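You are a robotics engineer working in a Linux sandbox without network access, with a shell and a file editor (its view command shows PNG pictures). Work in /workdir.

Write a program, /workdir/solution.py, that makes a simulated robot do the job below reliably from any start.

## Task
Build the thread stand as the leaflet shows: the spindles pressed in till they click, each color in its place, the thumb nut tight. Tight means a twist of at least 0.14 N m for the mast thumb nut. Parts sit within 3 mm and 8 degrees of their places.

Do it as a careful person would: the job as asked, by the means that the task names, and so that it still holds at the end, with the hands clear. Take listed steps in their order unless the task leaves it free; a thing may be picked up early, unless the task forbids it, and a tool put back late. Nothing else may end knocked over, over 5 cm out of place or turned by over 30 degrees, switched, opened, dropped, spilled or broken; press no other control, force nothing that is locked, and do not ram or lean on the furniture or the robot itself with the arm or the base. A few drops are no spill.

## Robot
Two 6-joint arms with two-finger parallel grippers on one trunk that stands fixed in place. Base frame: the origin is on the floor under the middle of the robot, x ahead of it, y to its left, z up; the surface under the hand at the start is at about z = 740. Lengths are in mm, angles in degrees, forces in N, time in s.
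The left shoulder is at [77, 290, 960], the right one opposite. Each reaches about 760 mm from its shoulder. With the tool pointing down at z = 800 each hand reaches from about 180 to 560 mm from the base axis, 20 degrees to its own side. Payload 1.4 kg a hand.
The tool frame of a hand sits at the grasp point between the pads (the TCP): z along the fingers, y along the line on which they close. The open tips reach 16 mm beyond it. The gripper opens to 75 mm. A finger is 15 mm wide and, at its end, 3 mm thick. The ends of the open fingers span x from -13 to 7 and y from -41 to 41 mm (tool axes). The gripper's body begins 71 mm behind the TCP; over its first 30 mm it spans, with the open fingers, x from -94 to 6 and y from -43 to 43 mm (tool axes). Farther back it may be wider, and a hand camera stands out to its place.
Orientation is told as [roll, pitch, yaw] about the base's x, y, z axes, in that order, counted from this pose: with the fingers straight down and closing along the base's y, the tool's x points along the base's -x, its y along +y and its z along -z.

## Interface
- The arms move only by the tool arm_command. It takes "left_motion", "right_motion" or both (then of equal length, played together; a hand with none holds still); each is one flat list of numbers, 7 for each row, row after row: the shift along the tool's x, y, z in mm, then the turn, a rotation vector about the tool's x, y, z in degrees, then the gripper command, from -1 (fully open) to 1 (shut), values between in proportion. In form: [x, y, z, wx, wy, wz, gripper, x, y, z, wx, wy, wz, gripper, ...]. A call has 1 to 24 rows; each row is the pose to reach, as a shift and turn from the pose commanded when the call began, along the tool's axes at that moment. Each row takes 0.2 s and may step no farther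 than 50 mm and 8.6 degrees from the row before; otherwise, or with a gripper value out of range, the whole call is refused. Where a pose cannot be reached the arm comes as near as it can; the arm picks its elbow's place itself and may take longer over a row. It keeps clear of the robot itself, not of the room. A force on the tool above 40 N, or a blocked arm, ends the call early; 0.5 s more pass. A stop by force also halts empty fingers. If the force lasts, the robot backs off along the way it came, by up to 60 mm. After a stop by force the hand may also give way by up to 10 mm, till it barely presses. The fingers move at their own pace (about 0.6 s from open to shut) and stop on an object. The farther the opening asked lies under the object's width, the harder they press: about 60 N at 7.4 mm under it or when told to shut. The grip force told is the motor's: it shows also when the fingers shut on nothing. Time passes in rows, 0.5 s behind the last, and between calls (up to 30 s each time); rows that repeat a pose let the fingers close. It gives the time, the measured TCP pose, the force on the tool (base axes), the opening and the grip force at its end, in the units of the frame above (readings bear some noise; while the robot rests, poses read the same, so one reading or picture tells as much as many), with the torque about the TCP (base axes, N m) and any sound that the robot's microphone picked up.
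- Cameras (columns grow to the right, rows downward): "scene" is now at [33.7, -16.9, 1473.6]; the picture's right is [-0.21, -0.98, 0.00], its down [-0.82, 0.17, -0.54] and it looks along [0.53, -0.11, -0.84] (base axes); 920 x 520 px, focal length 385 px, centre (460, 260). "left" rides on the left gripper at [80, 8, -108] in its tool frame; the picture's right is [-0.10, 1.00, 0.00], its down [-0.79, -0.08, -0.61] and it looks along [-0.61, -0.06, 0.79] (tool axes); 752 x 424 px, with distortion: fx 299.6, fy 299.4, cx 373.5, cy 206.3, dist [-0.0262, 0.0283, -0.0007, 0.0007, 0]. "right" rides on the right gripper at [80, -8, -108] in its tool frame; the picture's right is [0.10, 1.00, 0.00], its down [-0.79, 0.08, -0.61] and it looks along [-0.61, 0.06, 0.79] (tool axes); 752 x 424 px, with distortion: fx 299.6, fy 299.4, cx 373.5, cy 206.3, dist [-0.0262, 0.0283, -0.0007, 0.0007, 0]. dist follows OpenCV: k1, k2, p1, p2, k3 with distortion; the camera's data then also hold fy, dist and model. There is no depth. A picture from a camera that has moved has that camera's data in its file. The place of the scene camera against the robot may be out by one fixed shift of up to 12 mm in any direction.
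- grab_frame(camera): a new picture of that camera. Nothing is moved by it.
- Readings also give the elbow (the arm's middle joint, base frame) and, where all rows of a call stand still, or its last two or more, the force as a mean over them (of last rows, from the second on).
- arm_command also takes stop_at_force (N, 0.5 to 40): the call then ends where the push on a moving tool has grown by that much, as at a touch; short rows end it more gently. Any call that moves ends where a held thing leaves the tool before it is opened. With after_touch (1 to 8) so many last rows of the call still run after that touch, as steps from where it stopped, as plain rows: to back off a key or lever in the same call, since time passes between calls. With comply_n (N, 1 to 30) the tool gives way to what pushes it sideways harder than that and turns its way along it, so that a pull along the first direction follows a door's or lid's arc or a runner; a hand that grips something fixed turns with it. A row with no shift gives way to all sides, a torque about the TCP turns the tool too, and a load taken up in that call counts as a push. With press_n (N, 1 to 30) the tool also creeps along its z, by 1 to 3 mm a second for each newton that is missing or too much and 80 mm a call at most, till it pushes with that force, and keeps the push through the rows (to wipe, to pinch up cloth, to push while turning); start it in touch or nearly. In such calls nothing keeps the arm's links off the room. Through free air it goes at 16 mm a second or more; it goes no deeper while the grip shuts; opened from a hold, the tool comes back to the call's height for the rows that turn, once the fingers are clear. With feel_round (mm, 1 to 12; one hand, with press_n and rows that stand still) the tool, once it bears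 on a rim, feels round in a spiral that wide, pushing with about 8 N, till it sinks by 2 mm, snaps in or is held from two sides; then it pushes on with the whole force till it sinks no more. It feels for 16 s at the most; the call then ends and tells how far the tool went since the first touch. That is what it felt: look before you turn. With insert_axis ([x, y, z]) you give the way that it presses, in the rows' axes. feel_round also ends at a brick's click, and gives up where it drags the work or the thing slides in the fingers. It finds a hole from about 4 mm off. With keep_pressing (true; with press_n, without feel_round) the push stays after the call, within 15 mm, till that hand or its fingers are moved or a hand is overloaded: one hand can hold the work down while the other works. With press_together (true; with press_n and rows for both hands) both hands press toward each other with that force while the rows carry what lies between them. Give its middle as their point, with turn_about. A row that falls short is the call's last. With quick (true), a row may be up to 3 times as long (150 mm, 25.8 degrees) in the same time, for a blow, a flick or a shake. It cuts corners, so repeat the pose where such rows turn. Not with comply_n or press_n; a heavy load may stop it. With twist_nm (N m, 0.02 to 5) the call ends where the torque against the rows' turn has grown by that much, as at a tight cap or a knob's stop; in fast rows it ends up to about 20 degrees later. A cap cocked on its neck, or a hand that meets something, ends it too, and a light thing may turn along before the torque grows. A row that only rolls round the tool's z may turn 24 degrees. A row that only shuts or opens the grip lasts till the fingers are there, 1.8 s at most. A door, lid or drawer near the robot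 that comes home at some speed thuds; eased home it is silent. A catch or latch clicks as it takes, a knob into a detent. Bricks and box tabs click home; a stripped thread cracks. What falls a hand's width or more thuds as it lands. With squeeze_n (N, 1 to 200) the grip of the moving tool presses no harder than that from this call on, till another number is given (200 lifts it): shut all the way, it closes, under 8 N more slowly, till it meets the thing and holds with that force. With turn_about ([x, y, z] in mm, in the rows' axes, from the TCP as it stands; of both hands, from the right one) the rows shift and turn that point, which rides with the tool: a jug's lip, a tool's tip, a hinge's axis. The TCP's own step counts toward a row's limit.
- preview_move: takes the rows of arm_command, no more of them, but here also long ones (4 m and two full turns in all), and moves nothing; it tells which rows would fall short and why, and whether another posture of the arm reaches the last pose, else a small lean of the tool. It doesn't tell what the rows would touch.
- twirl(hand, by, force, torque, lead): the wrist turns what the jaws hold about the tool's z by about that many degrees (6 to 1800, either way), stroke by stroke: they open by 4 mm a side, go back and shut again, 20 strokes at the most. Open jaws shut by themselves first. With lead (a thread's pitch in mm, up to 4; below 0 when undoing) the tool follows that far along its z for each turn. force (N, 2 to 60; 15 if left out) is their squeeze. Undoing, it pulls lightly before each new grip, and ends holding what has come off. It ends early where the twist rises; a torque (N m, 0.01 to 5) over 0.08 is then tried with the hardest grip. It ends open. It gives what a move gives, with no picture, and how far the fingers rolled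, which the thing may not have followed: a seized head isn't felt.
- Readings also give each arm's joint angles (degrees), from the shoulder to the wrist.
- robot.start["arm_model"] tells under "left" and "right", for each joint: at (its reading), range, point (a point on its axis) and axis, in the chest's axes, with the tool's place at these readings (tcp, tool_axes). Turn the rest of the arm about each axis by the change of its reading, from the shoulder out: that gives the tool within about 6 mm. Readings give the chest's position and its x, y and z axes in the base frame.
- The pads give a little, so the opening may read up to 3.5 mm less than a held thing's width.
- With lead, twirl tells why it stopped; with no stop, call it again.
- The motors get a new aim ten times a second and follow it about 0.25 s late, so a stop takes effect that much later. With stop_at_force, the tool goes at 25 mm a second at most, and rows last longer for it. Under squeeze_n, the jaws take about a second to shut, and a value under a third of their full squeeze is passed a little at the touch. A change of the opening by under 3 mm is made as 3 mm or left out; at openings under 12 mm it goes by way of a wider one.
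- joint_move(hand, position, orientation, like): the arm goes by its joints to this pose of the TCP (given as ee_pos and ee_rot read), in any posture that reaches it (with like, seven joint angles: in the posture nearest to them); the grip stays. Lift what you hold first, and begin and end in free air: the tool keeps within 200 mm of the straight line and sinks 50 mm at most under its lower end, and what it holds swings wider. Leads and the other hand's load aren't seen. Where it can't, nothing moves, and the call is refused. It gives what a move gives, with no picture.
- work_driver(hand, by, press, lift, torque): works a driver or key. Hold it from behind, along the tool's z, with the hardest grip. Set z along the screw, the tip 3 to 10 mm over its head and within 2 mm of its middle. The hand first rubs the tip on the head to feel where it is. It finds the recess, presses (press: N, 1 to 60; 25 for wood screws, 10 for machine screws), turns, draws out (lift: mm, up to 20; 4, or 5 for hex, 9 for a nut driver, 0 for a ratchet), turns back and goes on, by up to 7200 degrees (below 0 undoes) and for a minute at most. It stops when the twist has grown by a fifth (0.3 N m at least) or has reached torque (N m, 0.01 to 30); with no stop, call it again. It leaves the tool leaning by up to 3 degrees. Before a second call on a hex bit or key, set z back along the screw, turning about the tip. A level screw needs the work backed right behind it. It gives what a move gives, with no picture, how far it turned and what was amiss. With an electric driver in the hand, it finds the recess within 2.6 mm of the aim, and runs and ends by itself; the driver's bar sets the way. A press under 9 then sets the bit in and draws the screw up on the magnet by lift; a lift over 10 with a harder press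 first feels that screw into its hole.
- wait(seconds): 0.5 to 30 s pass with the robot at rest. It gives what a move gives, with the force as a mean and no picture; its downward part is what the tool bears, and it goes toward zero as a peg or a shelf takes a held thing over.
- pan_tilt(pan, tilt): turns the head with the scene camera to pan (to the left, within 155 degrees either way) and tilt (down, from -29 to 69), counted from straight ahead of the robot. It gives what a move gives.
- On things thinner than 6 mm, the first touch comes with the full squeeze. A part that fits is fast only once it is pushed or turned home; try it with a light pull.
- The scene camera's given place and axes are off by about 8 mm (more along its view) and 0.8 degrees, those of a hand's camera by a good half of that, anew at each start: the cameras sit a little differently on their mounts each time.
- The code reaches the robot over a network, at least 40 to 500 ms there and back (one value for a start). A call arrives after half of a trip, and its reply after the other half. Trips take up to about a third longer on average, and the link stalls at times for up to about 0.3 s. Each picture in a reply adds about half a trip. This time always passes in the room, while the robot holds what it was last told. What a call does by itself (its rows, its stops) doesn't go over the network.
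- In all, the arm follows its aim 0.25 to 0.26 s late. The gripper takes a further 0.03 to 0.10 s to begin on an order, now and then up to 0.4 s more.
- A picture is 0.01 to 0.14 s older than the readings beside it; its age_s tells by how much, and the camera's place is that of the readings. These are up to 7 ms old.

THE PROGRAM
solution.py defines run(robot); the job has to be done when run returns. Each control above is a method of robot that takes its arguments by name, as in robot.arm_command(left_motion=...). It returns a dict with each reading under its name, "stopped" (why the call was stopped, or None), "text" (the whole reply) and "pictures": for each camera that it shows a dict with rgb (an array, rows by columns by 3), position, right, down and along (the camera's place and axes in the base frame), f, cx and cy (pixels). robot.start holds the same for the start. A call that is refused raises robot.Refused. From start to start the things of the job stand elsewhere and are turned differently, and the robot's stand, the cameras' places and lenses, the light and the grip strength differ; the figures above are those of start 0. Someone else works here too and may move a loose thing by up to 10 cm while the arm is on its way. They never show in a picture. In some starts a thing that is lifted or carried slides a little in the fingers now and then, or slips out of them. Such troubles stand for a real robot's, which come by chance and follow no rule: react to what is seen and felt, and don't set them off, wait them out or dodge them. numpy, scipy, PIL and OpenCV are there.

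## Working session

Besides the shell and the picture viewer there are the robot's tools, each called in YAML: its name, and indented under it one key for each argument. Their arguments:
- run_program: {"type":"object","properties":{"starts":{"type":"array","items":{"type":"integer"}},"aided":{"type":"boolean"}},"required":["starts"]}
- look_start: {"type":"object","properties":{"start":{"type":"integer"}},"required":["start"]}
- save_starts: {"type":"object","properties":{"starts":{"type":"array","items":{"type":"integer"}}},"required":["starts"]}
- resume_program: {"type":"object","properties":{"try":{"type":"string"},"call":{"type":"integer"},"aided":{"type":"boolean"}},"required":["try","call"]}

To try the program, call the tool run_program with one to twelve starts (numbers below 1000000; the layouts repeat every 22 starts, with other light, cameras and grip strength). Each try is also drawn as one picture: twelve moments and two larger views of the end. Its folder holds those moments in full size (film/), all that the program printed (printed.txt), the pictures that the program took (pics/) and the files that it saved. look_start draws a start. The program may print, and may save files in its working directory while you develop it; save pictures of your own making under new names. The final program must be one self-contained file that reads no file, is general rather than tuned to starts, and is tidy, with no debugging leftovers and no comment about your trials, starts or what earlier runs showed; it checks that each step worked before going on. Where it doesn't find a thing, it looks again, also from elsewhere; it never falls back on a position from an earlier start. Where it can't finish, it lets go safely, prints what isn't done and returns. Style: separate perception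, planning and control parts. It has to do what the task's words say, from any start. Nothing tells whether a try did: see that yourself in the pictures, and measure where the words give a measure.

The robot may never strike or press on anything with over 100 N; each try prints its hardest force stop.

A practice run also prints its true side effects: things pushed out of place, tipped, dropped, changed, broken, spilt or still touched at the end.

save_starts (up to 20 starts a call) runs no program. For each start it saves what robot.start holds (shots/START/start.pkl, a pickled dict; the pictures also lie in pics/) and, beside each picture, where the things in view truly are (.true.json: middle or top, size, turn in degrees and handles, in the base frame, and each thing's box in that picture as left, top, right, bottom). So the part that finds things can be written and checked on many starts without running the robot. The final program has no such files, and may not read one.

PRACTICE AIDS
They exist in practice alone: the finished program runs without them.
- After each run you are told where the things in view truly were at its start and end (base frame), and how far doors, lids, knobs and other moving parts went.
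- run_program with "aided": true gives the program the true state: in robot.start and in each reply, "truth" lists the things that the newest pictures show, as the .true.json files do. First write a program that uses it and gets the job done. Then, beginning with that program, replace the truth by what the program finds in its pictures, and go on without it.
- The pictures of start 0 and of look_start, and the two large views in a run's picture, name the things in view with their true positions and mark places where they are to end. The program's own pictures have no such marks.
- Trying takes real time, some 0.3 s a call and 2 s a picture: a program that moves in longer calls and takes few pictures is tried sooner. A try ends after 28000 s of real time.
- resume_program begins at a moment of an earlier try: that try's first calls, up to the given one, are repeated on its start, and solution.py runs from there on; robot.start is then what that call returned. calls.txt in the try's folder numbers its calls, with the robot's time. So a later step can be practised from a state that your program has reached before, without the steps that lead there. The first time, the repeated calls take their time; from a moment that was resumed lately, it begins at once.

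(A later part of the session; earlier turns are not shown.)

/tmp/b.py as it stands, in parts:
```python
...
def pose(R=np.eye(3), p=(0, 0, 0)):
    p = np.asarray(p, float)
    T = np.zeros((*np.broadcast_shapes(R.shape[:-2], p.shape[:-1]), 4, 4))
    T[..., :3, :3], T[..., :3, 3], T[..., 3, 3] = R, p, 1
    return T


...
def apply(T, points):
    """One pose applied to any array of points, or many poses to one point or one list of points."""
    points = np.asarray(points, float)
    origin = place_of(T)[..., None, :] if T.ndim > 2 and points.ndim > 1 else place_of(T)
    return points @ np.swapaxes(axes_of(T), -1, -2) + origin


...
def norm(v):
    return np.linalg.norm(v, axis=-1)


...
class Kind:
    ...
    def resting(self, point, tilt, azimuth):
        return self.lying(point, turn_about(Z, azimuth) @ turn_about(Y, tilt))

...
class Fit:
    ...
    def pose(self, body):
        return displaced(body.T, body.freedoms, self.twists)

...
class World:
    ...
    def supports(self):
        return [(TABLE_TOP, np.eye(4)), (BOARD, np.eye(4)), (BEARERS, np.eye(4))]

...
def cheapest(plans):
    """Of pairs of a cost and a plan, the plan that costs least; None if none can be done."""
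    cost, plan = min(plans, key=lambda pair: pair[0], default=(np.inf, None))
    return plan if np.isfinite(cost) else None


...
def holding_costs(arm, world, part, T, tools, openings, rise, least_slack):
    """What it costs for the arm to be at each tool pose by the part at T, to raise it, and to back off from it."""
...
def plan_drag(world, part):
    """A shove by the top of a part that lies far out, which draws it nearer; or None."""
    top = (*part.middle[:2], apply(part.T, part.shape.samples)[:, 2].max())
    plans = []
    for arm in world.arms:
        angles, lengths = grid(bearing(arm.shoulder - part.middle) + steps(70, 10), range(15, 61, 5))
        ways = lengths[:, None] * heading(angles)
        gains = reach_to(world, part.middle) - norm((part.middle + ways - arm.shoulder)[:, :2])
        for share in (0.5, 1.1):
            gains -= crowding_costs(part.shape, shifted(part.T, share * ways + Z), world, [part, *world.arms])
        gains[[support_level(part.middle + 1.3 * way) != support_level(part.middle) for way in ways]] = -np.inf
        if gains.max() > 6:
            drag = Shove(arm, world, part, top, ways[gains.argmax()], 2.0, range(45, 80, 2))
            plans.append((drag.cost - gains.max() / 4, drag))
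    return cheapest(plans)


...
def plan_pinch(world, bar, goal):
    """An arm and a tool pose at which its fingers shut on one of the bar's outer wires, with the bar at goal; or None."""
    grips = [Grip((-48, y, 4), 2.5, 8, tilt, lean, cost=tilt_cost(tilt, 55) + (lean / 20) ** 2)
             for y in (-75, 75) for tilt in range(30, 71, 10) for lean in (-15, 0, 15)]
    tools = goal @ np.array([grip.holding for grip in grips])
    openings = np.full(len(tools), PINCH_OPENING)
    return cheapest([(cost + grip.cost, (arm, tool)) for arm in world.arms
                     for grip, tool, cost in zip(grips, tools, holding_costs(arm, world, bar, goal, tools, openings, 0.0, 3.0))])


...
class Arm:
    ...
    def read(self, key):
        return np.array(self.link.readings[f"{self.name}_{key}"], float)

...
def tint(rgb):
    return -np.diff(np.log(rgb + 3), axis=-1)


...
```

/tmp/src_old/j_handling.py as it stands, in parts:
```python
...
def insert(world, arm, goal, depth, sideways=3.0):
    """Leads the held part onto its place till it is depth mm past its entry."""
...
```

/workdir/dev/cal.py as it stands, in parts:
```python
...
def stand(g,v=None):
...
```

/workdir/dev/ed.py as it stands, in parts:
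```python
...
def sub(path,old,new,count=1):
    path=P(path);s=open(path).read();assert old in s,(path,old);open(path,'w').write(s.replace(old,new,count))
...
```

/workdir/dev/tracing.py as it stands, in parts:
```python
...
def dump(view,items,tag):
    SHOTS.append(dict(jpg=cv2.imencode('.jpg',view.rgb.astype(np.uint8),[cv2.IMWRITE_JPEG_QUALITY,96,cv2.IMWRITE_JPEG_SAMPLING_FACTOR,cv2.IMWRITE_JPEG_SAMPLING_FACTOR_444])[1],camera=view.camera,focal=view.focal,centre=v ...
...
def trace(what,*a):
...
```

```bash
cd /workdir && cat src/h_control.py src/f_world.py
```

```text
import numpy as np
from scipy.spatial.transform import Rotation
from a_geometry import *
from b_kinematics import *
from c_things import *
from d_fitting import *
from e_calibration import *
from f_world import *

# ======================================================================== control: the arms


class Link:
    """The robot's controls, its latest readings, and what its microphone picked up."""

    def __init__(self, robot):
        self.robot, self.readings, self.arms, self.heard = robot, robot.start, [], []

    def call(self, name, **arguments):
        try:
            reply = getattr(self.robot, name)(**arguments)
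        except self.robot.Refused as refusal:
            raise Mishap(f"{name} was refused: {refusal}")
        self.heard += [line for line in reply["text"].splitlines() if line.startswith("heard")]
        if "left_ee_pos" in reply:
            self.readings = reply
            for arm in self.arms:
                arm.update()
        return reply

    @property
    def has_heard_click(self):
        return any("snap" in sound or "click" in sound for sound in self.heard)

    def view(self, camera):
        return View(self.call("grab_frame", camera=camera)["pictures"][camera])


class Head:
    """The camera on the robot's head, and its pose in the world's frame."""

    def __init__(self, link, camera):
        self.link, self.camera = link, camera

    def view(self):
        """A picture with the arms masked out."""
        view = self.link.view("scene")
        view.camera = self.camera
        for arm in self.link.arms:
            for body in arm.bodies:
                view.blocked |= view.silhouette(*body, grow=8)
        return view


class Arm:
    """One arm with its gripper and camera. Poses are true poses in the world's frame, but for the reading and the aim.

    snags are the postures at which it was held up by something unforeseen.
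    """

    STIFFNESS = np.array([80, 80, 80, 10, 10, 10.0])  # of the joints, in N m per radian

    def __init__(self, link, name):
        self.link, self.name = link, name
        self.side = 1 if name == "left" else -1
        self.chain, self.mount = Chain(self.side), camera_mount(self.side)
        self.held, self.in_hand, self.as_gripped, self.held_width, self.has_slid = None, None, None, 0.0, False
        self.release_opening, self.snags = FULL_OPENING, []
        self.aim, self.grip = self._reading(), -1.0
        self.calibration = Calibration(self.chain, np.eye(4), self.chain.solve(self.aim))
        self.update()
        link.arms.append(self)

    def read(self, key):
        return np.array(self.link.readings[f"{self.name}_{key}"], float)

    def _reading(self):
        return pose(Rotation.from_euler("xyz", self.read("ee_rot"), degrees=True).as_matrix() @ DOWN, self.read("ee_pos"))

    def update(self):
        self.reading, self.opening = self._reading(), float(self.read("grip_width"))
        self.posture = self.chain.nearest(self.reading)
        self.calibration.follow(self.posture)
        self.tool = self.calibration.true_pose(self.reading)
        if self.held:
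            self.held.T = self.tool @ self.in_hand

    def hold(self, part, in_hand):
        self.held, self.in_hand, self.as_gripped, self.held_width, self.has_slid = part, in_hand, in_hand, self.opening, False
        self.update()

    def check_hold(self):
        if self.held and self.opening < self.held_width / 3:
            part, self.held = self.held, None
            part.lose()
            raise Mishap(f"the {part.name} slipped out of the {self.name} hand")

    @property
    def shape(self):
        return hand_shape(self.side, round(self.opening))

    @property
    def bodies(self):
        """The hand and the forearm: their shapes and poses."""
        elbow, wrist = apply(self.calibration.robot_base, self.chain.forward(self.posture)[1][2:4])
        return [(self.shape, self.tool), (FOREARM, pose(swing(Z, wrist - elbow), elbow))]

    @property
    def shoulder(self):
        return apply(self.calibration.robot_base, self.chain.points[0])

    def postures_for(self, tools):
        return self.chain.solve(self.calibration.reading_for(tools, rounds=2))

    def tools_at(self, postures):
        return nudged(self.calibration.robot_base @ self.chain.forward(postures)[0], self.calibration.error(postures))

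    def view(self):
        """A picture from the hand's camera, with the gripper masked out."""
        view = self.link.view(self.name)
        view.camera = self.tool @ self.mount
        view.blocked |= view.silhouette(gripper_shape(round(self.opening)), self.tool, grow=3)
        return view

    def play(self, aims, **options):
        """Sends the arm through these aims, one row each. Gives the reason if it was stopped on the way."""
        aims = self.chain.forward(self.chain.nearest(np.asarray(aims)))[0]
        for first in range(0, len(aims), 24):
            stopped = self._send(inverse(self.aim) @ aims[first:first + 24], **options)
            self.aim = aims[first:first + 24][-1]
            if stopped:
                if self.held:
                    self._send(pose(p=np.zeros((4, 3))))  # fingers that have lost their hold shut meanwhile
                self.aim = self.reading
                self.jump(self.reading)
            self.check_hold()
            if stopped:
                return stopped
        return None

    def _send(self, rows, **options):
        rows = np.c_[place_of(rows), turn_of(axes_of(rows)), np.full(len(rows), self.grip)]
        reply = self.link.call("arm_command", **{self.name + "_motion": rows.ravel().tolist()}, **options)
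        return reply["stopped"] or ("a pose is out of reach" if "out of reach" in reply["text"] else None)

    def must_play(self, aims, **options):
        stopped = self.play(aims, **options)
        if stopped:
            self.snags.append(self.posture)
            raise Mishap(f"the {self.name} arm was stopped: {stopped}")

    def jump(self, reading):
        """Goes by the joints to a reading, which also makes the commanded pose known exactly."""
        q = self.chain.nearest(reading)
        reading = self.chain.forward(q)[0]
        angles = Rotation.from_matrix(axes_of(reading) @ DOWN).as_euler("xyz", degrees=True)
        reply = self.link.call("joint_move", hand=self.name, position=place_of(reading).tolist(),
                               orientation=angles.tolist(), like=[q[0], q[1], 0.0, *q[2:]])
        self.aim = self.reading if reply["stopped"] else reading

    def follow(self, route):
        """Goes through the postures after the first, straight in the joints."""
        start = self.chain.nearest(self.aim)
        for end in route[1:]:
            way = self.chain.forward(np.linspace(start, end, 21))[0]
            moves = difference(way[1:], way[:-1])
            length = 20 * max(norm(moves[:, :3]).max() / 40, norm(moves[:, 3:]).max() / 7.5)
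            pieces = int(length / 14) + 1
            shares = np.concatenate([(piece + eased(length / pieces)) / pieces for piece in range(pieces)])
            for postures in np.split(start + np.outer(shares, end - start), pieces):
                self.must_play(self.chain.forward(postures)[0])
            start = end

    def nudge(self, twist, pace=8.0):
        """Moves the aim by a twist in the robot's axes, in rows of pace mm at most."""
        shares = eased(max(norm(twist[:3]), 4 * norm(twist[3:])) / pace)
        self.must_play(nudged(self.aim, np.outer(shares, twist)))

    def glide(self, T, pace=8.0):
        """Sends the tool straight to T."""
        self.nudge(difference(self.calibration.reading_for(T), self.aim), pace)

    def relax(self):
        """Takes the push off what the hand touches."""
        self.nudge(difference(self.reading, self.aim), pace=5.0)

    @property
    def lead(self):
        """The pose that fine moves go by: that of the held part, else that of the tool."""
        return self.held.T if self.held else self.tool

    def correct(self, twist, pace=3.0):
        """Moves the aim by as much as should give the lead this twist."""
        target = moved(self.tool, twist, place_of(self.lead))
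        self.nudge(difference(self.calibration.reading_for(target), self.reading), pace)

    def shift(self, by, pace=8.0):
        self.correct(np.r_[by, 0, 0, 0], pace)

    def settle(self, T, across=0.6, along=2.0, tries=6):
        """Corrects the aim till the lead is at T."""
        for _ in range(tries):
            miss = difference(T, self.lead)
            if norm(miss[:2]) < across and abs(miss[2]) < along and norm(miss[3:]) < 0.8:
                break
            if norm(miss[:3]) > 45:
                raise Mishap(f"the {self.name} hand isn't where it was sent")
            self.correct(miss * (0.8, 0.8, 0.6, 0.7, 0.7, 0.7))

    def loaded(self, aims, forces):
        """The aims at which the soft joints push with these forces while the lead stays where the given aims have it."""
        q = self.chain.nearest(aims)
        T, points, axes = self.chain.forward(q)
        levers = np.cross(axes, place_of(T @ inverse(self.tool) @ self.lead)[..., None, :] - points) / 1000
        torques = (levers * (forces @ axes_of(self.calibration.robot_base))[..., None, :]).sum(-1)
        return self.chain.forward(q + np.degrees(torques / self.STIFFNESS))[0]

    def open_to(self, opening, then=()):
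        self.grip = float(np.clip(1 - 2 * opening / FULL_OPENING, -1, 1))
        self.must_play([self.aim, *then])

    def close(self, force, then=()):
        self.grip = 1.0
        self.must_play([self.aim, self.aim, *then], squeeze_n=force)

    def close_and_twist(self, force, aims, torque):
        """Grips and goes through the aims. Tells whether the torque against their turn grew to this."""
        self.grip = 1.0
        return "torque" in (self.play([self.aim, self.aim, *aims], squeeze_n=force, twist_nm=torque) or "")
import numpy as np
from a_geometry import *
from c_things import *
from d_fitting import *

# ======================================================================== what is known of the room


class Mishap(Exception):
    """Something didn't go as planned."""


class Part:
    """One part of the kit. T is its pose, None while it is lost; doubt says within how many mm that is known.

    A part lies level if its height and tilt follow from its support. It has a place once it sits on the stand.
    Grips that have failed on it are shunned. backdrop is the head's latest picture with the part where it was known to be.
    """

    def __init__(self, kind, T=None, doubt=12.0, colour=None):
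        self.kind, self.shape, self.T, self.doubt, self.colour = kind, kind.shape, T, doubt, colour
        self.name = f"{colour} {kind.name}" if colour else kind.name
        self.level, self.place, self.has_to_click, self.shunned = True, None, kind is SPINDLE, []
        self.backdrop, self.lost_at, self.dead_ends = None, np.zeros(3), []

    def lose(self):
        self.T, self.lost_at = None, self.whereabouts

    def suspect(self, T):
        """Takes the part to lie roughly at T."""
        self.T, self.level, self.doubt = T, True, 12.0

    @property
    def whereabouts(self):
        return self.lost_at if self.T is None else self.middle

    @property
    def middle(self):
        return apply(self.T, self.shape.middle)


class Place:
    """Where a part belongs: at an offset from the part that carries it, or from the base."""

    def __init__(self, offset, host=None):
        self.offset, self.host = offset, host


class World:
    def __init__(self):
        self.base, self.base_covariance = np.eye(4), scatter((0.3, 0.3, 0), (0, 0, 0.1))
        self.parts, self.seated, self.arms, self.clutter, self.fixtures = [], [], [], [], []
        self.head = None

    def base_was_touched(self):
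        self.base_covariance = self.base_covariance + scatter((1.5, 1.5, 0), (0, 0, 0.7))

    def move_base(self, T):
        for part in self.seated:
            part.T = T @ inverse(self.base) @ part.T
        self.base, self.base_covariance = T, scatter((3, 3, 0), (0, 0, 1.5))

    @property
    def bars(self):
        """The guide bar, once it sits on the mast."""
        return [part for part in self.seated if part.kind is BAR]

    def skew_of(self, part):
        return difference(part.T, self.base)[5]

    def level_at(self, point):
        """The height of what a loose part would come to rest on from here."""
        for bar in self.bars:
            x, y, z = apply(inverse(bar.T), point)
            if abs(x) < 20 and abs(y) < 90 and z > 0:
                return bar.T[2, 3] + BAR_THICKNESS
        x, y, _ = apply(inverse(self.base), point)
        on_base = abs(x) < 56 and abs(y) < 110
        return self.base[2, 3] + (18.0 if x < 18 else 9.7) if on_base else support_level(point)

    def seat(self, part, place):
        part.T, part.place, part.doubt = self.pose_of(place), place, 1.0
        self.seated.append(part)

    def unseat(self, part):
        part.place, part.doubt = None, 12.0
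        self.seated.remove(part)

    def pose_of(self, place):
        return (place.host.T if place.host else self.base) @ place.offset

    def placed(self, *without):
        return [part for part in self.parts if part.T is not None and part not in without]

    def holder_of(self, part):
        return next((arm for arm in self.arms if arm.held is part), None)

    def occluders(self, *without):
        return [(part.shape, part.T) for part in self.placed(*without)]

    def grippers(self, *without):
        return [(gripper_shape(round(arm.opening)), arm.tool) for arm in self.arms if arm not in without]

    def supports(self):
        return [(TABLE_TOP, np.eye(4)), (BOARD, np.eye(4)), (BEARERS, np.eye(4))]

    def obstacles(self, *without):
        """Shapes, their poses, and how much extra room to leave them."""
        return ([(BASE, self.base, 0.0)] + [(*thing, 0.0) for thing in self.clutter + self.fixtures]
                + [(part.shape, part.T, part.doubt) for part in self.placed(*without)]
                + [(*body, 12.0) for arm in self.arms if arm not in without for body in arm.bodies])
```

```bash
cd /workdir && python3 -c "import black" 2>&1; python3 -c "import yapf" 2>&1; python3 -c "import pyflakes" 2>&1; awk 'length>120' /tmp/b.py | wc -l; cat > dev/wrap.py <<'EOF'
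"wraps long lines in src at a comprehension clause or comma"
import glob,io,tokenize,ast,sys
LIM=120
def once(s,skip):
    lines=s.split('\n');stack=[];cands={}
    toks=list(tokenize.generate_tokens(io.StringIO(s).readline))
    for i,t in enumerate(toks):
        r,c=t.start
        if t.type==tokenize.OP and t.string in ')]}': stack.pop()
        line=lines[r-1] if r<=len(lines) else ''
        if stack and len(line)>LIM and 'trace(' not in line and line[:c].strip() and t.type not in (tokenize.NL,tokenize.COMMENT):
            prev=toks[i-1]
            kind=0 if t.string=='for' else 1 if t.string in('if','and','or','else') else 1.5 if prev.string==',' and t.string not in ')]}' else 2.5 if t.string in ('+','*','/','&') and line[c-1]==' ' and line[c+1]==' ' else None
            if kind==1.5:
                # not inside a for target
                j=i-1;d=0
                while j>0:
                    x=toks[j].string
                    if x in ')]}' and x: d+=1
                    elif x in '([{' and x:
                        d-=1
                        if d<0: break
                    elif d==0 and x=='in': break
                    elif d==0 and x=='for': kind=None;break
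                    j-=1
            ind=stack[-1]
            if kind is not None and len(line[:c].rstrip())<=LIM and ind+len(line[c:])<=LIM and ind<c-8:
                cands.setdefault(r,[]).append((3*len(stack)+kind-c/200+(len(line[c:])<14)*1,c,ind))
        if t.type==tokenize.OP and t.string in '([{': stack.append(c+1)
    for r in sorted(cands):
        score,c,ind=min(cands[r])
        if score>7.6: continue
        line=lines[r-1];lines[r-1:r]=[line[:c].rstrip(),' '*ind+line[c:]]
        print('\n'.join(lines[r-1:r+1]))
        return '\n'.join(lines)
for f in sorted(glob.glob('/workdir/src/*.py')):
    s=s0=open(f).read()
    while (n:=once(s,0)): s=n
    assert ast.dump(ast.parse(s))==ast.dump(ast.parse(s0))
    if len(sys.argv)>1: open(f,'w').write(s)
EOF
awk 'length>120 && length<=124 {print FILENAME":"FNR": "$0}' src/*.py | grep -v "trace("
```

```text
Traceback (most recent call last):
  File "<string>", line 1, in <module>
    import black
ModuleNotFoundError: No module named 'black'
Traceback (most recent call last):
  File "<string>", line 1, in <module>
    import yapf
ModuleNotFoundError: No module named 'yapf'
Traceback (most recent call last):
  File "<string>", line 1, in <module>
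    import pyflakes
ModuleNotFoundError: No module named 'pyflakes'
70
src/c_things.py:103:     Fingers that close with a cant or a twist turn the part till it lies flat on the pads; span is the room that it takes up
src/c_things.py:146:     it meets an opening, and touch is the force that feels it into them. rests maps the tilts at which it may be set down
src/c_things.py:179:         return [self.resting(np.zeros(3), tilt, azimuth) for azimuth in range(0, 1 if self.round and not tilt else 360, 6)]
src/c_things.py:242:     squeeze=60, play=9, wobble=0.5, slack=(0.2, (0.6, 0.6, 1.5)), entries=[SOCKET_TOP - MAST_SEAT[2, 3]], rests={90: 90},
src/d_fitting.py:193:                 self.rates[:, 6 * i:6 * i + 6] = sign * pixel_rates(self.seen, points, self.normals, pivot) @ freedom.basis
src/f_world.py:17:     Grips that have failed on it are shunned. backdrop is the head's latest picture with the part where it was known to be.
src/g_planning.py:43:     cost = (np.maximum(14 - slack, 0) / 7) ** 2 + ((q[:, 4] - 90) / 45) ** 2 + (q[:, 5] / 100) ** 2 + (q[:, 0] / 50) ** 4
src/g_planning.py:68:     stations = [tools, backed(tools, BACK_OFF), shifted(tools, rise * Z), backed(tools, 20), shifted(tools, rise / 2 * Z)]
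src/g_planning.py:93:     """For each of a part's grips, what it costs an arm to take the part at T, or to leave it there, and the tool's pose."""
src/g_planning.py:221:         tools = pose(turn_about(Z, azimuths) @ turn_about(X, leans) @ turn_about(-Y, tilts) @ DOWN, tip) @ at(*-FINGERTIP)
src/g_planning.py:254:     room = sum(np.min([shape.distance(apply(inverse(T), points + height * Z)) for shape, T, _ in things], 0).clip(0, enough)
src/g_planning.py:298:     """An arm and a tool pose at which its fingers shut on one of the bar's outer wires, with the bar at goal; or None."""
src/g_planning.py:363:     scattered = np.linspace(start, goal, 40) + random.normal(size=(40, 6)) * (12, 18, 18, 20, 15, 25) - (0, 15, 0, 0, 0, 0)
src/h_control.py:78:         return pose(Rotation.from_euler("xyz", self.read("ee_rot"), degrees=True).as_matrix() @ DOWN, self.read("ee_pos"))
src/h_control.py:211:         """The aims at which the soft joints push with these forces while the lead stays where the given aims have it."""
src/i_survey.py:48:     return is_tinted(rgb, part.colour) * ramp(relative, darkest - 0.2, darkest) * ramp(relative, lightest + 0.3, lightest)
src/i_survey.py:124:     """A map of what stands out from the bare table, board and base, and, given an earlier picture, is new since then."""
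src/i_survey.py:141:             self.novelty = ramp(np.hypot(lighter / 0.22, recoloured / 0.16), 0.3, 1.0) * self.warp(changes(view, earlier))
src/i_survey.py:146:         weights = np.float32(mask & (norm(tint(self.rgb) - tint(np.median(self.rgb[mask], 0))) < 0.15))[..., None] + 1e-6
src/i_survey.py:237:     """The cones' colours from left to right in the leaflet's picture from above, and a shape round the leaflet; or None."""
src/i_survey.py:250:             sheet = [(near + x, y, TABLE + z) for x, z in ((-29, 0), (60, 300), (140, 0)) for y in (right - 50, left + 270)]
src/j_sight.py:131:         return Body(self.part.shape, T, Freedom(place_of(tool), scatter(shift, angle, axes_of(tool))), self.hands[self.arm])
src/j_sight.py:171:     low = (*middle[:2], min(world.level_at(middle + 0.7 * part.shape.radius * out) for out in heading(np.arange(8) * 45)))
src/j_sight.py:206:         weight = (1.15 if is_level else 1) * np.exp(-(norm(self.middle - part.middle) / (35 + part.shape.radius / 2)) ** 2)
src/j_sight.py:238:                   if 20 < angle_between(axis_of(each.T), axis_of(best.T)) < widest or norm(each.middle - best.middle) > 8]
src/l_finding.py:12:     """Finds the board, the base and what stands about, and reads the leaflet. Gives the cones' colours in their order."""
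src/m_fitting_in.py:11:     """Corrects where the held part is over its place, by its hand's camera and by the other's from up to so many sides."""
src/n_job.py:74:         """Draws the hands back and looks for the stand; a held part is put down if it has slid, else every other time."""
src/n_job.py:135:         if any(self.move_aside(other) for other in sorted(neighbours, key=lambda other: norm(other.middle - part.middle))):
```

```bash
cd /workdir && python3 dev/wrap.py w | cut -c1-130 | wc -l;  awk 'length>120 {print FILENAME":"FNR": "$0}' src/*.py | grep -v "trace("; sed -n '100,106p;143,149p' src/c_things.py
```

```text
96
src/c_things.py:104:     Fingers that close with a cant or a twist turn the part till it lies flat on the pads; span is the room that it takes up
src/c_things.py:147:     it meets an opening, and touch is the force that feels it into them. rests maps the tilts at which it may be set down
src/c_things.py:213:     + [Grip(height * Z, 21, depth, tilt, cant=cant, span=21 + abs(cant) / 4, cost=(cant / 25) ** 2 + depth / 2, makeshift=True)
src/f_world.py:17:     Grips that have failed on it are shunned. backdrop is the head's latest picture with the part where it was known to be.
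src/g_planning.py:95:     """For each of a part's grips, what it costs an arm to take the part at T, or to leave it there, and the tool's pose."""
src/g_planning.py:304:     """An arm and a tool pose at which its fingers shut on one of the bar's outer wires, with the bar at goal; or None."""
src/g_planning.py:310:                      for grip, tool, cost in zip(grips, tools, holding_costs(arm, world, bar, goal, tools, openings, 0.0, 3.0))])
src/g_planning.py:342:     """A route that keeps room mm from things and headroom more over the supports; from its ends it gains that by the slope."""
src/h_control.py:90:         self.held, self.in_hand, self.as_gripped, self.held_width, self.has_slid = part, in_hand, in_hand, self.opening, False
src/h_control.py:212:         """The aims at which the soft joints push with these forces while the lead stays where the given aims have it."""
src/i_survey.py:127:     """A map of what stands out from the bare table, board and base, and, given an earlier picture, is new since then."""
src/i_survey.py:150:         weights = np.float32(mask & (norm(tint(self.rgb) - tint(np.median(self.rgb[mask], 0))) < 0.15))[..., None] + 1e-6
src/i_survey.py:195:             cv2.fillConvexPoly(kernel, cv2.convexHull(np.int32(np.rint(apply(T, corners)[:, 1::-1] / self.STEP + reach))), 1)
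src/i_survey.py:244:     """The cones' colours from left to right in the leaflet's picture from above, and a shape round the leaflet; or None."""
src/j_sight.py:191:             groups.append((True, [kind.resting(ground, max(kind.rests), azimuth) for azimuth in range(half, half + 180, 8)]))
src/k_handling.py:50:     """Rocks the fingers on a bar that they hold by its corners, pressing it on its support, till it lies flat on the pads."""
src/l_finding.py:12:     """Finds the board, the base and what stands about, and reads the leaflet. Gives the cones' colours in their order."""
src/l_finding.py:87:     """Rough poses at which a lost part may lie: by what is new to the head's camera, by all it shows, then by the hands'."""
src/m_fitting_in.py:11:     """Corrects where the held part is over its place, by its hand's camera and by the other's from up to so many sides."""
src/m_fitting_in.py:228:         """Brings the open fingers round the nut halfway through a stroke, where the arm has most room, and turns them back."""
src/m_fitting_in.py:275:         """Turns the nut home, then on in short strokes till it stands fast against well over the twist that is asked for."""
src/n_job.py:75:         """Draws the hands back and looks for the stand; a held part is put down if it has slid, else every other time."""

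class Grip:
    """A way to hold a part: the point on it that lies depth beyond the TCP, and the tool's angles in the part's frame.

    Fingers that close with a cant or a twist turn the part till it lies flat on the pads; span is the room that it takes up
    between them at first. A makeshift grip only serves to move the part to a handier place.
    """
    """A sort of part.

    play is the room that the open fingers leave it on each side; wobble, the degrees by which it may lie askew on the
    pads; slack, the mm and degrees by which it may be off when seated. entries are the heights above its seat at which
    it meets an opening, and touch is the force that feels it into them. rests maps the tilts at which it may be set down
    to the tilts at which it then lies. shades bounds the logarithm of its brightness over that of the table.
    symmetry counts the turns about its axis that leave it the same.
```

```bash
cd /workdir && sed -n '146,153p;190,197p' src/i_survey.py; sed -n '208,218p' src/c_things.py; sed -n '303,311p' src/g_planning.py; python3 - <<'EOF'
import sys
sys.path.insert(0,'dev')
from ed import *
sub('c_things','''span is the room that it takes up
    between them''','''span is the room that it
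    takes up between them''')
sub('c_things','''at which it may be set down
    to the tilts at which it then lies. shades''','''at which it may be set
    down to the tilts at which it then lies. shades''')
sub('c_things','''cost=(cant / 25) ** 2 + depth / 2, makeshift=True)''','''cost=(cant / 25) ** 2 + depth / 2,
            makeshift=True)''')
sub('f_world','''Grips that have failed on it are shunned. backdrop is the head's latest picture with the part where it was known to be.''','''Grips that have failed on it are shunned. backdrop is the head's latest picture in which its pose was known.''')
sub('g_planning',"For each of a part's grips, what it costs an arm to take the part at T, or to leave it there, and the tool's pose.","For each of a part's grips, the tool's pose and what it costs an arm to take the part at T, or leave it there.")
sub('g_planning',"An arm and a tool pose at which its fingers shut on one of the bar's outer wires, with the bar at goal; or None.","An arm and a tool pose at which its fingers shut on an outer wire of the bar, with the bar at goal; or None.")
sub('g_planning','''    return cheapest([(cost + grip.cost, (arm, tool)) for arm in world.arms
                     for grip, tool, cost in zip(grips, tools, holding_costs(arm, world, bar, goal, tools, openings, 0.0, 3.0))])
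''','''    plans = []
    for arm in world.arms:
        costs = holding_costs(arm, world, bar, goal, tools, openings, 0.0, 3.0)
        plans += [(cost + grip.cost, (arm, tool)) for grip, tool, cost in zip(grips, tools, costs)]
    return cheapest(plans)
''')
sub('g_planning','''"""A route that keeps room mm from things and headroom more over the supports; from its ends it gains that by the slope."""''','''"""A route that keeps room mm from things and headroom more over the supports.

    From its ends it gains that room by the slope.
    """''')
sub('h_control','''        self.held, self.in_hand, self.as_gripped, self.held_width, self.has_slid = part, in_hand, in_hand, self.opening, False
''','''        self.held, self.in_hand, self.as_gripped = part, in_hand, in_hand
        self.held_width, self.has_slid = self.opening, False
''')
sub('h_control','''        self.held, self.in_hand, self.as_gripped, self.held_width, self.has_slid = None, None, None, 0.0, False
''','''        self.held, self.in_hand, self.as_gripped = None, None, None
        self.held_width, self.has_slid = 0.0, False
''')
sub('h_control',"The aims at which the soft joints push with these forces while the lead stays where the given aims have it.","The aims at which the soft joints push with these forces while the lead is where the given aims have it.")
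sub('i_survey',"A map of what stands out from the bare table, board and base, and, given an earlier picture, is new since then.","A map of what stands out from the bare table, board and base and, given an earlier picture, is new since.")
sub('i_survey',"The cones' colours from left to right in the leaflet's picture from above, and a shape round the leaflet; or None.","The cones' colours from left to right in the leaflet's top view, and a shape round the leaflet; or None.")
sub('j_sight','''            groups.append((True, [kind.resting(ground, max(kind.rests), azimuth) for azimuth in range(half, half + 180, 8)]))
''','''            turns = range(half, half + 180, 8)
            groups.append((True, [kind.resting(ground, max(kind.rests), azimuth) for azimuth in turns]))
''')
sub('k_handling',"Rocks the fingers on a bar that they hold by its corners, pressing it on its support, till it lies flat on the pads.","Rocks the fingers on a bar that they hold by its corners, pressing it down, till it lies flat on the pads.")
sub('l_finding',"Finds the board, the base and what stands about, and reads the leaflet. Gives the cones' colours in their order.","Finds the board, the base and what stands about, and reads the leaflet. Gives the cones' colours in order.")
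sub('l_finding',"Rough poses at which a lost part may lie: by what is new to the head's camera, by all it shows, then by the hands'.","Rough poses of a lost part: by what is new to the head's camera, by all it shows, then by the hands' cameras.")
sub('m_fitting_in',"Corrects where the held part is over its place, by its hand's camera and by the other's from up to so many sides.","Corrects where the held part is over its place, by its hand's camera and up to so many looks of the other's.")
sub('m_fitting_in',"Brings the open fingers round the nut halfway through a stroke, where the arm has most room, and turns them back.","Brings the open fingers round the nut in mid-stroke, where the arm has most room, and turns them back.")
sub('m_fitting_in',"Turns the nut home, then on in short strokes till it stands fast against well over the twist that is asked for.","Turns the nut home, then on in short strokes till it stands fast against well over the twist asked for.")
sub('n_job','''"""Draws the hands back and looks for the stand; a held part is put down if it has slid, else every other time."""''','''"""Draws the hands back and looks for the stand.

        A held part is put down if it has slid, else at every other attempt.
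        """''')
sub('i_survey','''        weights = np.float32(mask & (norm(tint(self.rgb) - tint(np.median(self.rgb[mask], 0))) < 0.15))[..., None] + 1e-6
''','''        is_typical = norm(tint(self.rgb) - tint(np.median(self.rgb[mask], 0))) < 0.15
        weights = np.float32(mask & is_typical)[..., None] + 1e-6
''')
sub('i_survey','''            cv2.fillConvexPoly(kernel, cv2.convexHull(np.int32(np.rint(apply(T, corners)[:, 1::-1] / self.STEP + reach))), 1)
''','''            cells = np.int32(np.rint(apply(T, corners)[:, 1::-1] / self.STEP + reach))
            cv2.fillConvexPoly(kernel, cv2.convexHull(cells), 1)
''')
EOF
python3 dev/build.py /tmp/b.py; for f in src/*.py; do diff /tmp/src_041/$(basename $f) $f | grep '^>' ; done | cut -c3- | head -150
```

```text
            self.counts = seen

    def _typical(self, mask):
        """The usual colour round each place, by the places in the mask."""
        weights = np.float32(mask & (norm(tint(self.rgb) - tint(np.median(self.rgb[mask], 0))) < 0.15))[..., None] + 1e-6
        smooth = cv2.blur(self.rgb * weights, (41, 41)) / cv2.blur(weights, (41, 41))[..., None]
        return np.float32(cv2.medianBlur(np.uint8(np.where(weights > 0.5, self.rgb, smooth).clip(0, 255)), 37))


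    def _footprint(self, shape, T):
        reach = int(shape.radius / self.STEP) + 10
        kernel = np.zeros((2 * reach + 1,) * 2, np.float32)
        for corners in shape.corners:
            cv2.fillConvexPoly(kernel, cv2.convexHull(np.int32(np.rint(apply(T, corners)[:, 1::-1] / self.STEP + reach))), 1)
        return kernel

    Shape().frustum((21, 0), (21, FLANGE)).frustum((11.25, FLANGE), (9.85, 26.3), rims=(True, False))
    .frustum((9.85, 26.3), (8.5, 28.6), rims=(False, True)).rim(5.1, 28.6).rim(5.1, 0),
    [Grip(over_tips(height, depth, tilt), 21, depth, tilt, cost=tilt_cost(tilt) + cost)
     for tilt in LOW_TILTS for height, depth, cost in ((7, 6, 0), (13, 10, 2))]
    + [Grip(19 * Z, 21, 8, tilt, cost=3, makeshift=True) for tilt in ALL_TILTS]
    + [Grip(height * Z, 21, depth, tilt, cant=cant, span=21 + abs(cant) / 4, cost=(cant / 25) ** 2 + depth / 2, makeshift=True)
       for tilt in range(20, 90, 3) for cant in (-40, -30, -18, 0, 18, 30, 40)
       for height, depth in ((21, 9), (25, 11), (26, 13))]
    + scoops(14, 44, 11),
    squeeze=20, play=6, wobble=1.5, slack=(0.4, 0.5), entries=[SPINDLE_TOP - COLLAR], rests={0: 0, 28: 0, 115: 115},
    touch=2.0, shades=(-0.15, 3))
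def plan_pinch(world, bar, goal):
    """An arm and a tool pose at which its fingers shut on one of the bar's outer wires, with the bar at goal; or None."""
    grips = [Grip((-48, y, 4), 2.5, 8, tilt, lean, cost=tilt_cost(tilt, 55) + (lean / 20) ** 2)
             for y in (-75, 75) for tilt in range(30, 71, 10) for lean in (-15, 0, 15)]
    tools = goal @ np.array([grip.holding for grip in grips])
    openings = np.full(len(tools), PINCH_OPENING)
    return cheapest([(cost + grip.cost, (arm, tool)) for arm in world.arms
                     for grip, tool, cost in zip(grips, tools, holding_costs(arm, world, bar, goal, tools, openings, 0.0, 3.0))])

unused: []
3088 lines; longest 120
TRUNK = (Shape().block((-200, 60), (-50, 50), (700, 1400)).block((-200, 180), (-420, 420),
                                                                 (856, 897))  # in the robot's frame
    Fingers that close with a cant or a twist turn the part till it lies flat on the pads; span is the room that it
    takes up between them at first. A makeshift grip only serves to move the part to a handier place.
    it meets an opening, and touch is the force that feels it into them. rests maps the tilts at which it may be set
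    down to the tilts at which it then lies. shades bounds the logarithm of its brightness over that of the table.
        return [self.resting(np.zeros(3), tilt, azimuth)
                for azimuth in range(0, 1 if self.round and not tilt else 360, 6)]
    + [Grip(10 * Z, 28, depth, tilt, cost=4, makeshift=True) for tilt in ALL_TILTS for depth in (6, 12.5)]
           + scoops(10, 32, 11),
    + [Grip(height * Z, 21, depth, tilt, cant=cant, span=21 + abs(cant) / 4, cost=(cant / 25) ** 2 + depth / 2,
            makeshift=True)
       for tilt in range(20, 90, 3) for cant in (-40, -30, -18, 0, 18, 30, 40)
       for height, depth in ((21, 9), (25, 11), (26, 13))]
    squeeze=60, play=9, wobble=0.5, slack=(0.2, (0.6, 0.6, 1.5)), entries=[SOCKET_TOP - MAST_SEAT[2, 3]],
            rests={90: 90},
                  *((kind.shape, seat @ at(0, 0, z)) for seat in SPINDLE_SEATS
                    for kind, z in ((SPINDLE, 0), (CONE, COLLAR + FLANGE)))]
                self.rates[:, 6 * i:6 * i + 6] = sign * pixel_rates(self.seen, points, self.normals,
                                                                    pivot) @ freedom.basis
        self.values = np.linalg.pinv(basis, 1e-6) @ np.concatenate([twists.get(each, np.zeros(6))
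                                                                    for each in self.freedoms])
        candidates = [edge_candidates(each.view, each.pixels, each.normals, int(2.5 * blur + 1.5))
                      for each in self.outlines]
    Grips that have failed on it are shunned. backdrop is the head's latest picture in which its pose was known.
    cost = (np.maximum(14 - slack, 0) / 7) ** 2 + ((q[:, 4] - 90)
                                                   / 45) ** 2 + (q[:, 5] / 100) ** 2 + (q[:, 0] / 50) ** 4
    stations = [tools, backed(tools, BACK_OFF), shifted(tools, rise * Z), backed(tools, 20),
                shifted(tools, rise / 2 * Z)]
    """For each of a part's grips, the tool's pose and what it costs an arm to take the part at T, or leave it there."""
def reach_to(world, points):
    """How far out from the nearer shoulder the points are."""
    return np.min([norm((points - arm.shoulder)[..., :2]) for arm in world.arms], 0)


    if not (part.kind.round and part.level) or reach_to(world, part.middle) < 640:
        tools = pose(turn_about(Z, azimuths) @ turn_about(X, leans) @ turn_about(-Y, tilts) @ DOWN,
                     tip) @ at(*-FINGERTIP)
        costs = (leans / 25) ** 2 + np.where(gripper_shape(0).gaps(tools, part.shape, part.T,
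                                                                   2.0) > (-3 if load else 1), 0, np.inf)
        crowding = np.zeros(len(tools))
        for share, rise in ((0, 0), (1, 0), (0.5, 0), (0, LIFT), (1, LIFT), (0.25, 0), (0.75, 0)):
            free = np.isfinite(costs + crowding)
                hand, station = hand_shape(arm.side, PINCH_OPENING if rise
                                           else 0), shifted(tools[free], share * way + rise * Z)
                costs[free] += 0.7 * posture_costs(arm, world, station, without, 1.5)
                crowding[free] = np.maximum(crowding[free], crowding_costs(hand, station, world, without))
        costs += 1.5 * crowding + np.minimum(crowding, 2) ** 2
        gains = reach_to(world, part.middle) - norm((part.middle + ways - arm.shoulder)[:, :2])
    room = sum(np.min([shape.distance(apply(inverse(T), points + height * Z)) for shape, T, _ in things],
                      0).clip(0, enough)
    return room - ((reach_to(world, points) - 400) / 25) ** 2
    """An arm and a tool pose at which its fingers shut on an outer wire of the bar, with the bar at goal; or None."""
    plans = []
    for arm in world.arms:
        costs = holding_costs(arm, world, bar, goal, tools, openings, 0.0, 3.0)
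        plans += [(cost + grip.cost, (arm, tool)) for grip, tool, cost in zip(grips, tools, costs)]
    return cheapest(plans)
    """A route that keeps room mm from things and headroom more over the supports.

    From its ends it gains that room by the slope.
    """
    ends = [shifted(T, up * Z + back * way) for T in end_tools
            for way in (unit((arm.shoulder - place_of(T)) * (1, 1, 0)), -axis_of(T))
    scattered = np.linspace(start, goal, 40) + random.normal(size=(40, 6)) * (12, 18, 18, 20, 15,
                                                                              25) - (0, 15, 0, 0, 0, 0)
        blocked = next((leg for leg in zip(route, route[1:]) if leg not in checked and not is_open(*nodes[list(leg)])),
                       None)
        self.held, self.in_hand, self.as_gripped = None, None, None
        self.held_width, self.has_slid = 0.0, False
        return pose(Rotation.from_euler("xyz", self.read("ee_rot"), degrees=True).as_matrix() @ DOWN,
                    self.read("ee_pos"))
        self.held, self.in_hand, self.as_gripped = part, in_hand, in_hand
        self.held_width, self.has_slid = self.opening, False
        """The aims at which the soft joints push with these forces while the lead is where the given aims have it."""
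    return is_tinted(rgb, part.colour) * ramp(relative, darkest - 0.2, darkest) * ramp(relative,
                                                                                       lightest + 0.3, lightest)
    nearer = [(shape, where)
              for shape, where in others if norm(apply(where, shape.middle) - view.eye) < norm(place_of(T) - view.eye)]
        self.points = np.stack(np.meshgrid(np.arange(*xs, self.STEP), np.arange(*ys, self.STEP), level, indexing="ij"),
                               -1)[:, :, 0]
    """A map of what stands out from the bare table, board and base and, given an earlier picture, is new since."""
            self.novelty = ramp(np.hypot(lighter / 0.22, recoloured / 0.16), 0.3,
                                1.0) * self.warp(changes(view, earlier))
        is_typical = norm(tint(self.rgb) - tint(np.median(self.rgb[mask], 0))) < 0.15
        weights = np.float32(mask & is_typical)[..., None] + 1e-6
        evidence = np.float32(self.novelty
                              * np.maximum(likeness(part, self.rgb, self.ground), self.least_likeness) * weights)
            inside, outside = (cv2.filter2D(evidence, -1, kernel)
                               / (cv2.filter2D(weights, -1, kernel) + 0.25 * kernel.sum())
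            cells = np.int32(np.rint(apply(T, corners)[:, 1::-1] / self.STEP + reach))
            cv2.fillConvexPoly(kernel, cv2.convexHull(cells), 1)
            start = search(view, bodies, {freedom: np.r_[np.zeros(5), angle]}, freedom,
                           25 * view.scale(freedom.pivot), others)[1]
    """The cones' colours from left to right in the leaflet's top view, and a shape round the leaflet; or None."""
        thirds = [tint(flat.rgb[(np.abs(along - 0.27) < 0.23) & (np.abs(across - middle) < 0.11)])
                  for middle in (0.17, 0.5, 0.83)]
            sheet = [(near + x, y, TABLE + z) for x, z in ((-29, 0), (60, 300), (140, 0))
                     for y in (right - 50, left + 270)]
        skews = [{self.parts[bar].freedoms[0]: np.r_[0, 0, 0, 0, 0, angle]} for bar in self.world.bars
                 for angle in (-4, -2, 2, 4)]
            if not self.find(self.part, [(self._body(T, (4, 1, 4), (2 * wobble, 5, 2 * wobble)), np.zeros(6))
                                         for T in poses], 10, 5):
        return Body(self.part.shape, T, Freedom(place_of(tool), scatter(shift, angle, axes_of(tool))),
                    self.hands[self.arm])
            scored = [search(view, [self.body], {**self.twists, slide: self.twists[slide] + each}, self.hands[self.arm],
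                             reach, others)
    low = (*middle[:2],
           min(world.level_at(middle + 0.7 * part.shape.radius * out) for out in heading(np.arange(8) * 45)))
            groups += [(False, [kind.resting(low, flat + slope, azimuth) for azimuth in turns])
                       for slope in (-25, -10, 10, 25)]
            turns = range(half, half + 180, 8)
            groups.append((True, [kind.resting(ground, max(kind.rests), azimuth) for azimuth in turns]))
        solids = [(BASE, world.base), *world.clutter,
                  *((other.shape, other.T) for other in world.placed(part) if other.doubt <= 2)]
        weight = (1.15 if is_level
                  else 1) * np.exp(-(norm(self.middle - part.middle) / (35 + part.shape.radius / 2)) ** 2)
        self.candidates = sorted((Candidate(world, part, self.views, *start) for start in starts),
                                 key=lambda each: -each.evidence)
                  if 20 < angle_between(axis_of(each.T), axis_of(best.T)) < widest
                  or norm(each.middle - best.middle) > 8]
        needed = max(len(self.views) * (30 if is_slender or self.lead > 0.45 else 47), 52)
        if best.is_missed or not best.colours or best.evidence < needed:
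        return support > 0.38 and self.lead > (0.27 if is_slender and support < 0.52 else 0.08
                                               if len(self.views) == 2 else 0.02)
    found = sighting.find(part, [(lying_body(part.shape, part.T, part.level, part.doubt + 1, 2), np.zeros(6))],
                          part.doubt + 8)
    return norm(miss[:2]) < 3 and norm(miss[3:5]) < 7 and (abs(miss[2]) < 2
                                                           or at_home.support() > fit.support(loose) - 0.06)
    """Rocks the fingers on a bar that they hold by its corners, pressing it down, till it lies flat on the pads."""
    """Finds the board, the base and what stands about, and reads the leaflet. Gives the cones' colours in order."""
    for x, y, elevation, distance in ((0, 0, 60, 290), (0, 60, 40, 225), (30, 130, 70, 225), (0, 0, 45, 360),
                                      (0, 40, 70, 290)):
    """Rough poses of a lost part: by what is new to the head's camera, by all it shows, then by the hands' cameras."""
    targets = np.array([(0, 0, 0), (140, 0, 0), (-170, 0, 0), *zip(*grid((-120, 120), (-200, 200), 0)), (-40, 380, 0),
                        (-40, -380, 0)])
    """Corrects where the held part is over its place, by its hand's camera and up to so many looks of the other's."""
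            is_moved = post_lookout(world, [helper], foot, subjects=[part, place.host], sights=tried, elevation=35.0,
                                    distance=180.0)
        """Brings the open fingers round the nut in mid-stroke, where the arm has most room, and turns them back."""
        """Turns the nut home, then on in short strokes till it stands fast against well over the twist asked for."""
        loose = [*(Part(CONE, colour=colour) for colour in colours), Part(NUT),
                 *(Part(HOLDER) for _ in range(3)), Part(BOBBIN)]
                print(f"Trouble: {mishap}.")
        """Draws the hands back and looks for the stand.

        A held part is put down if it has slid, else at every other attempt.
        """
            candidates = [part for part in self.world.parts if part.kind is kind and part.colour == colour
                          and not part.place]
```

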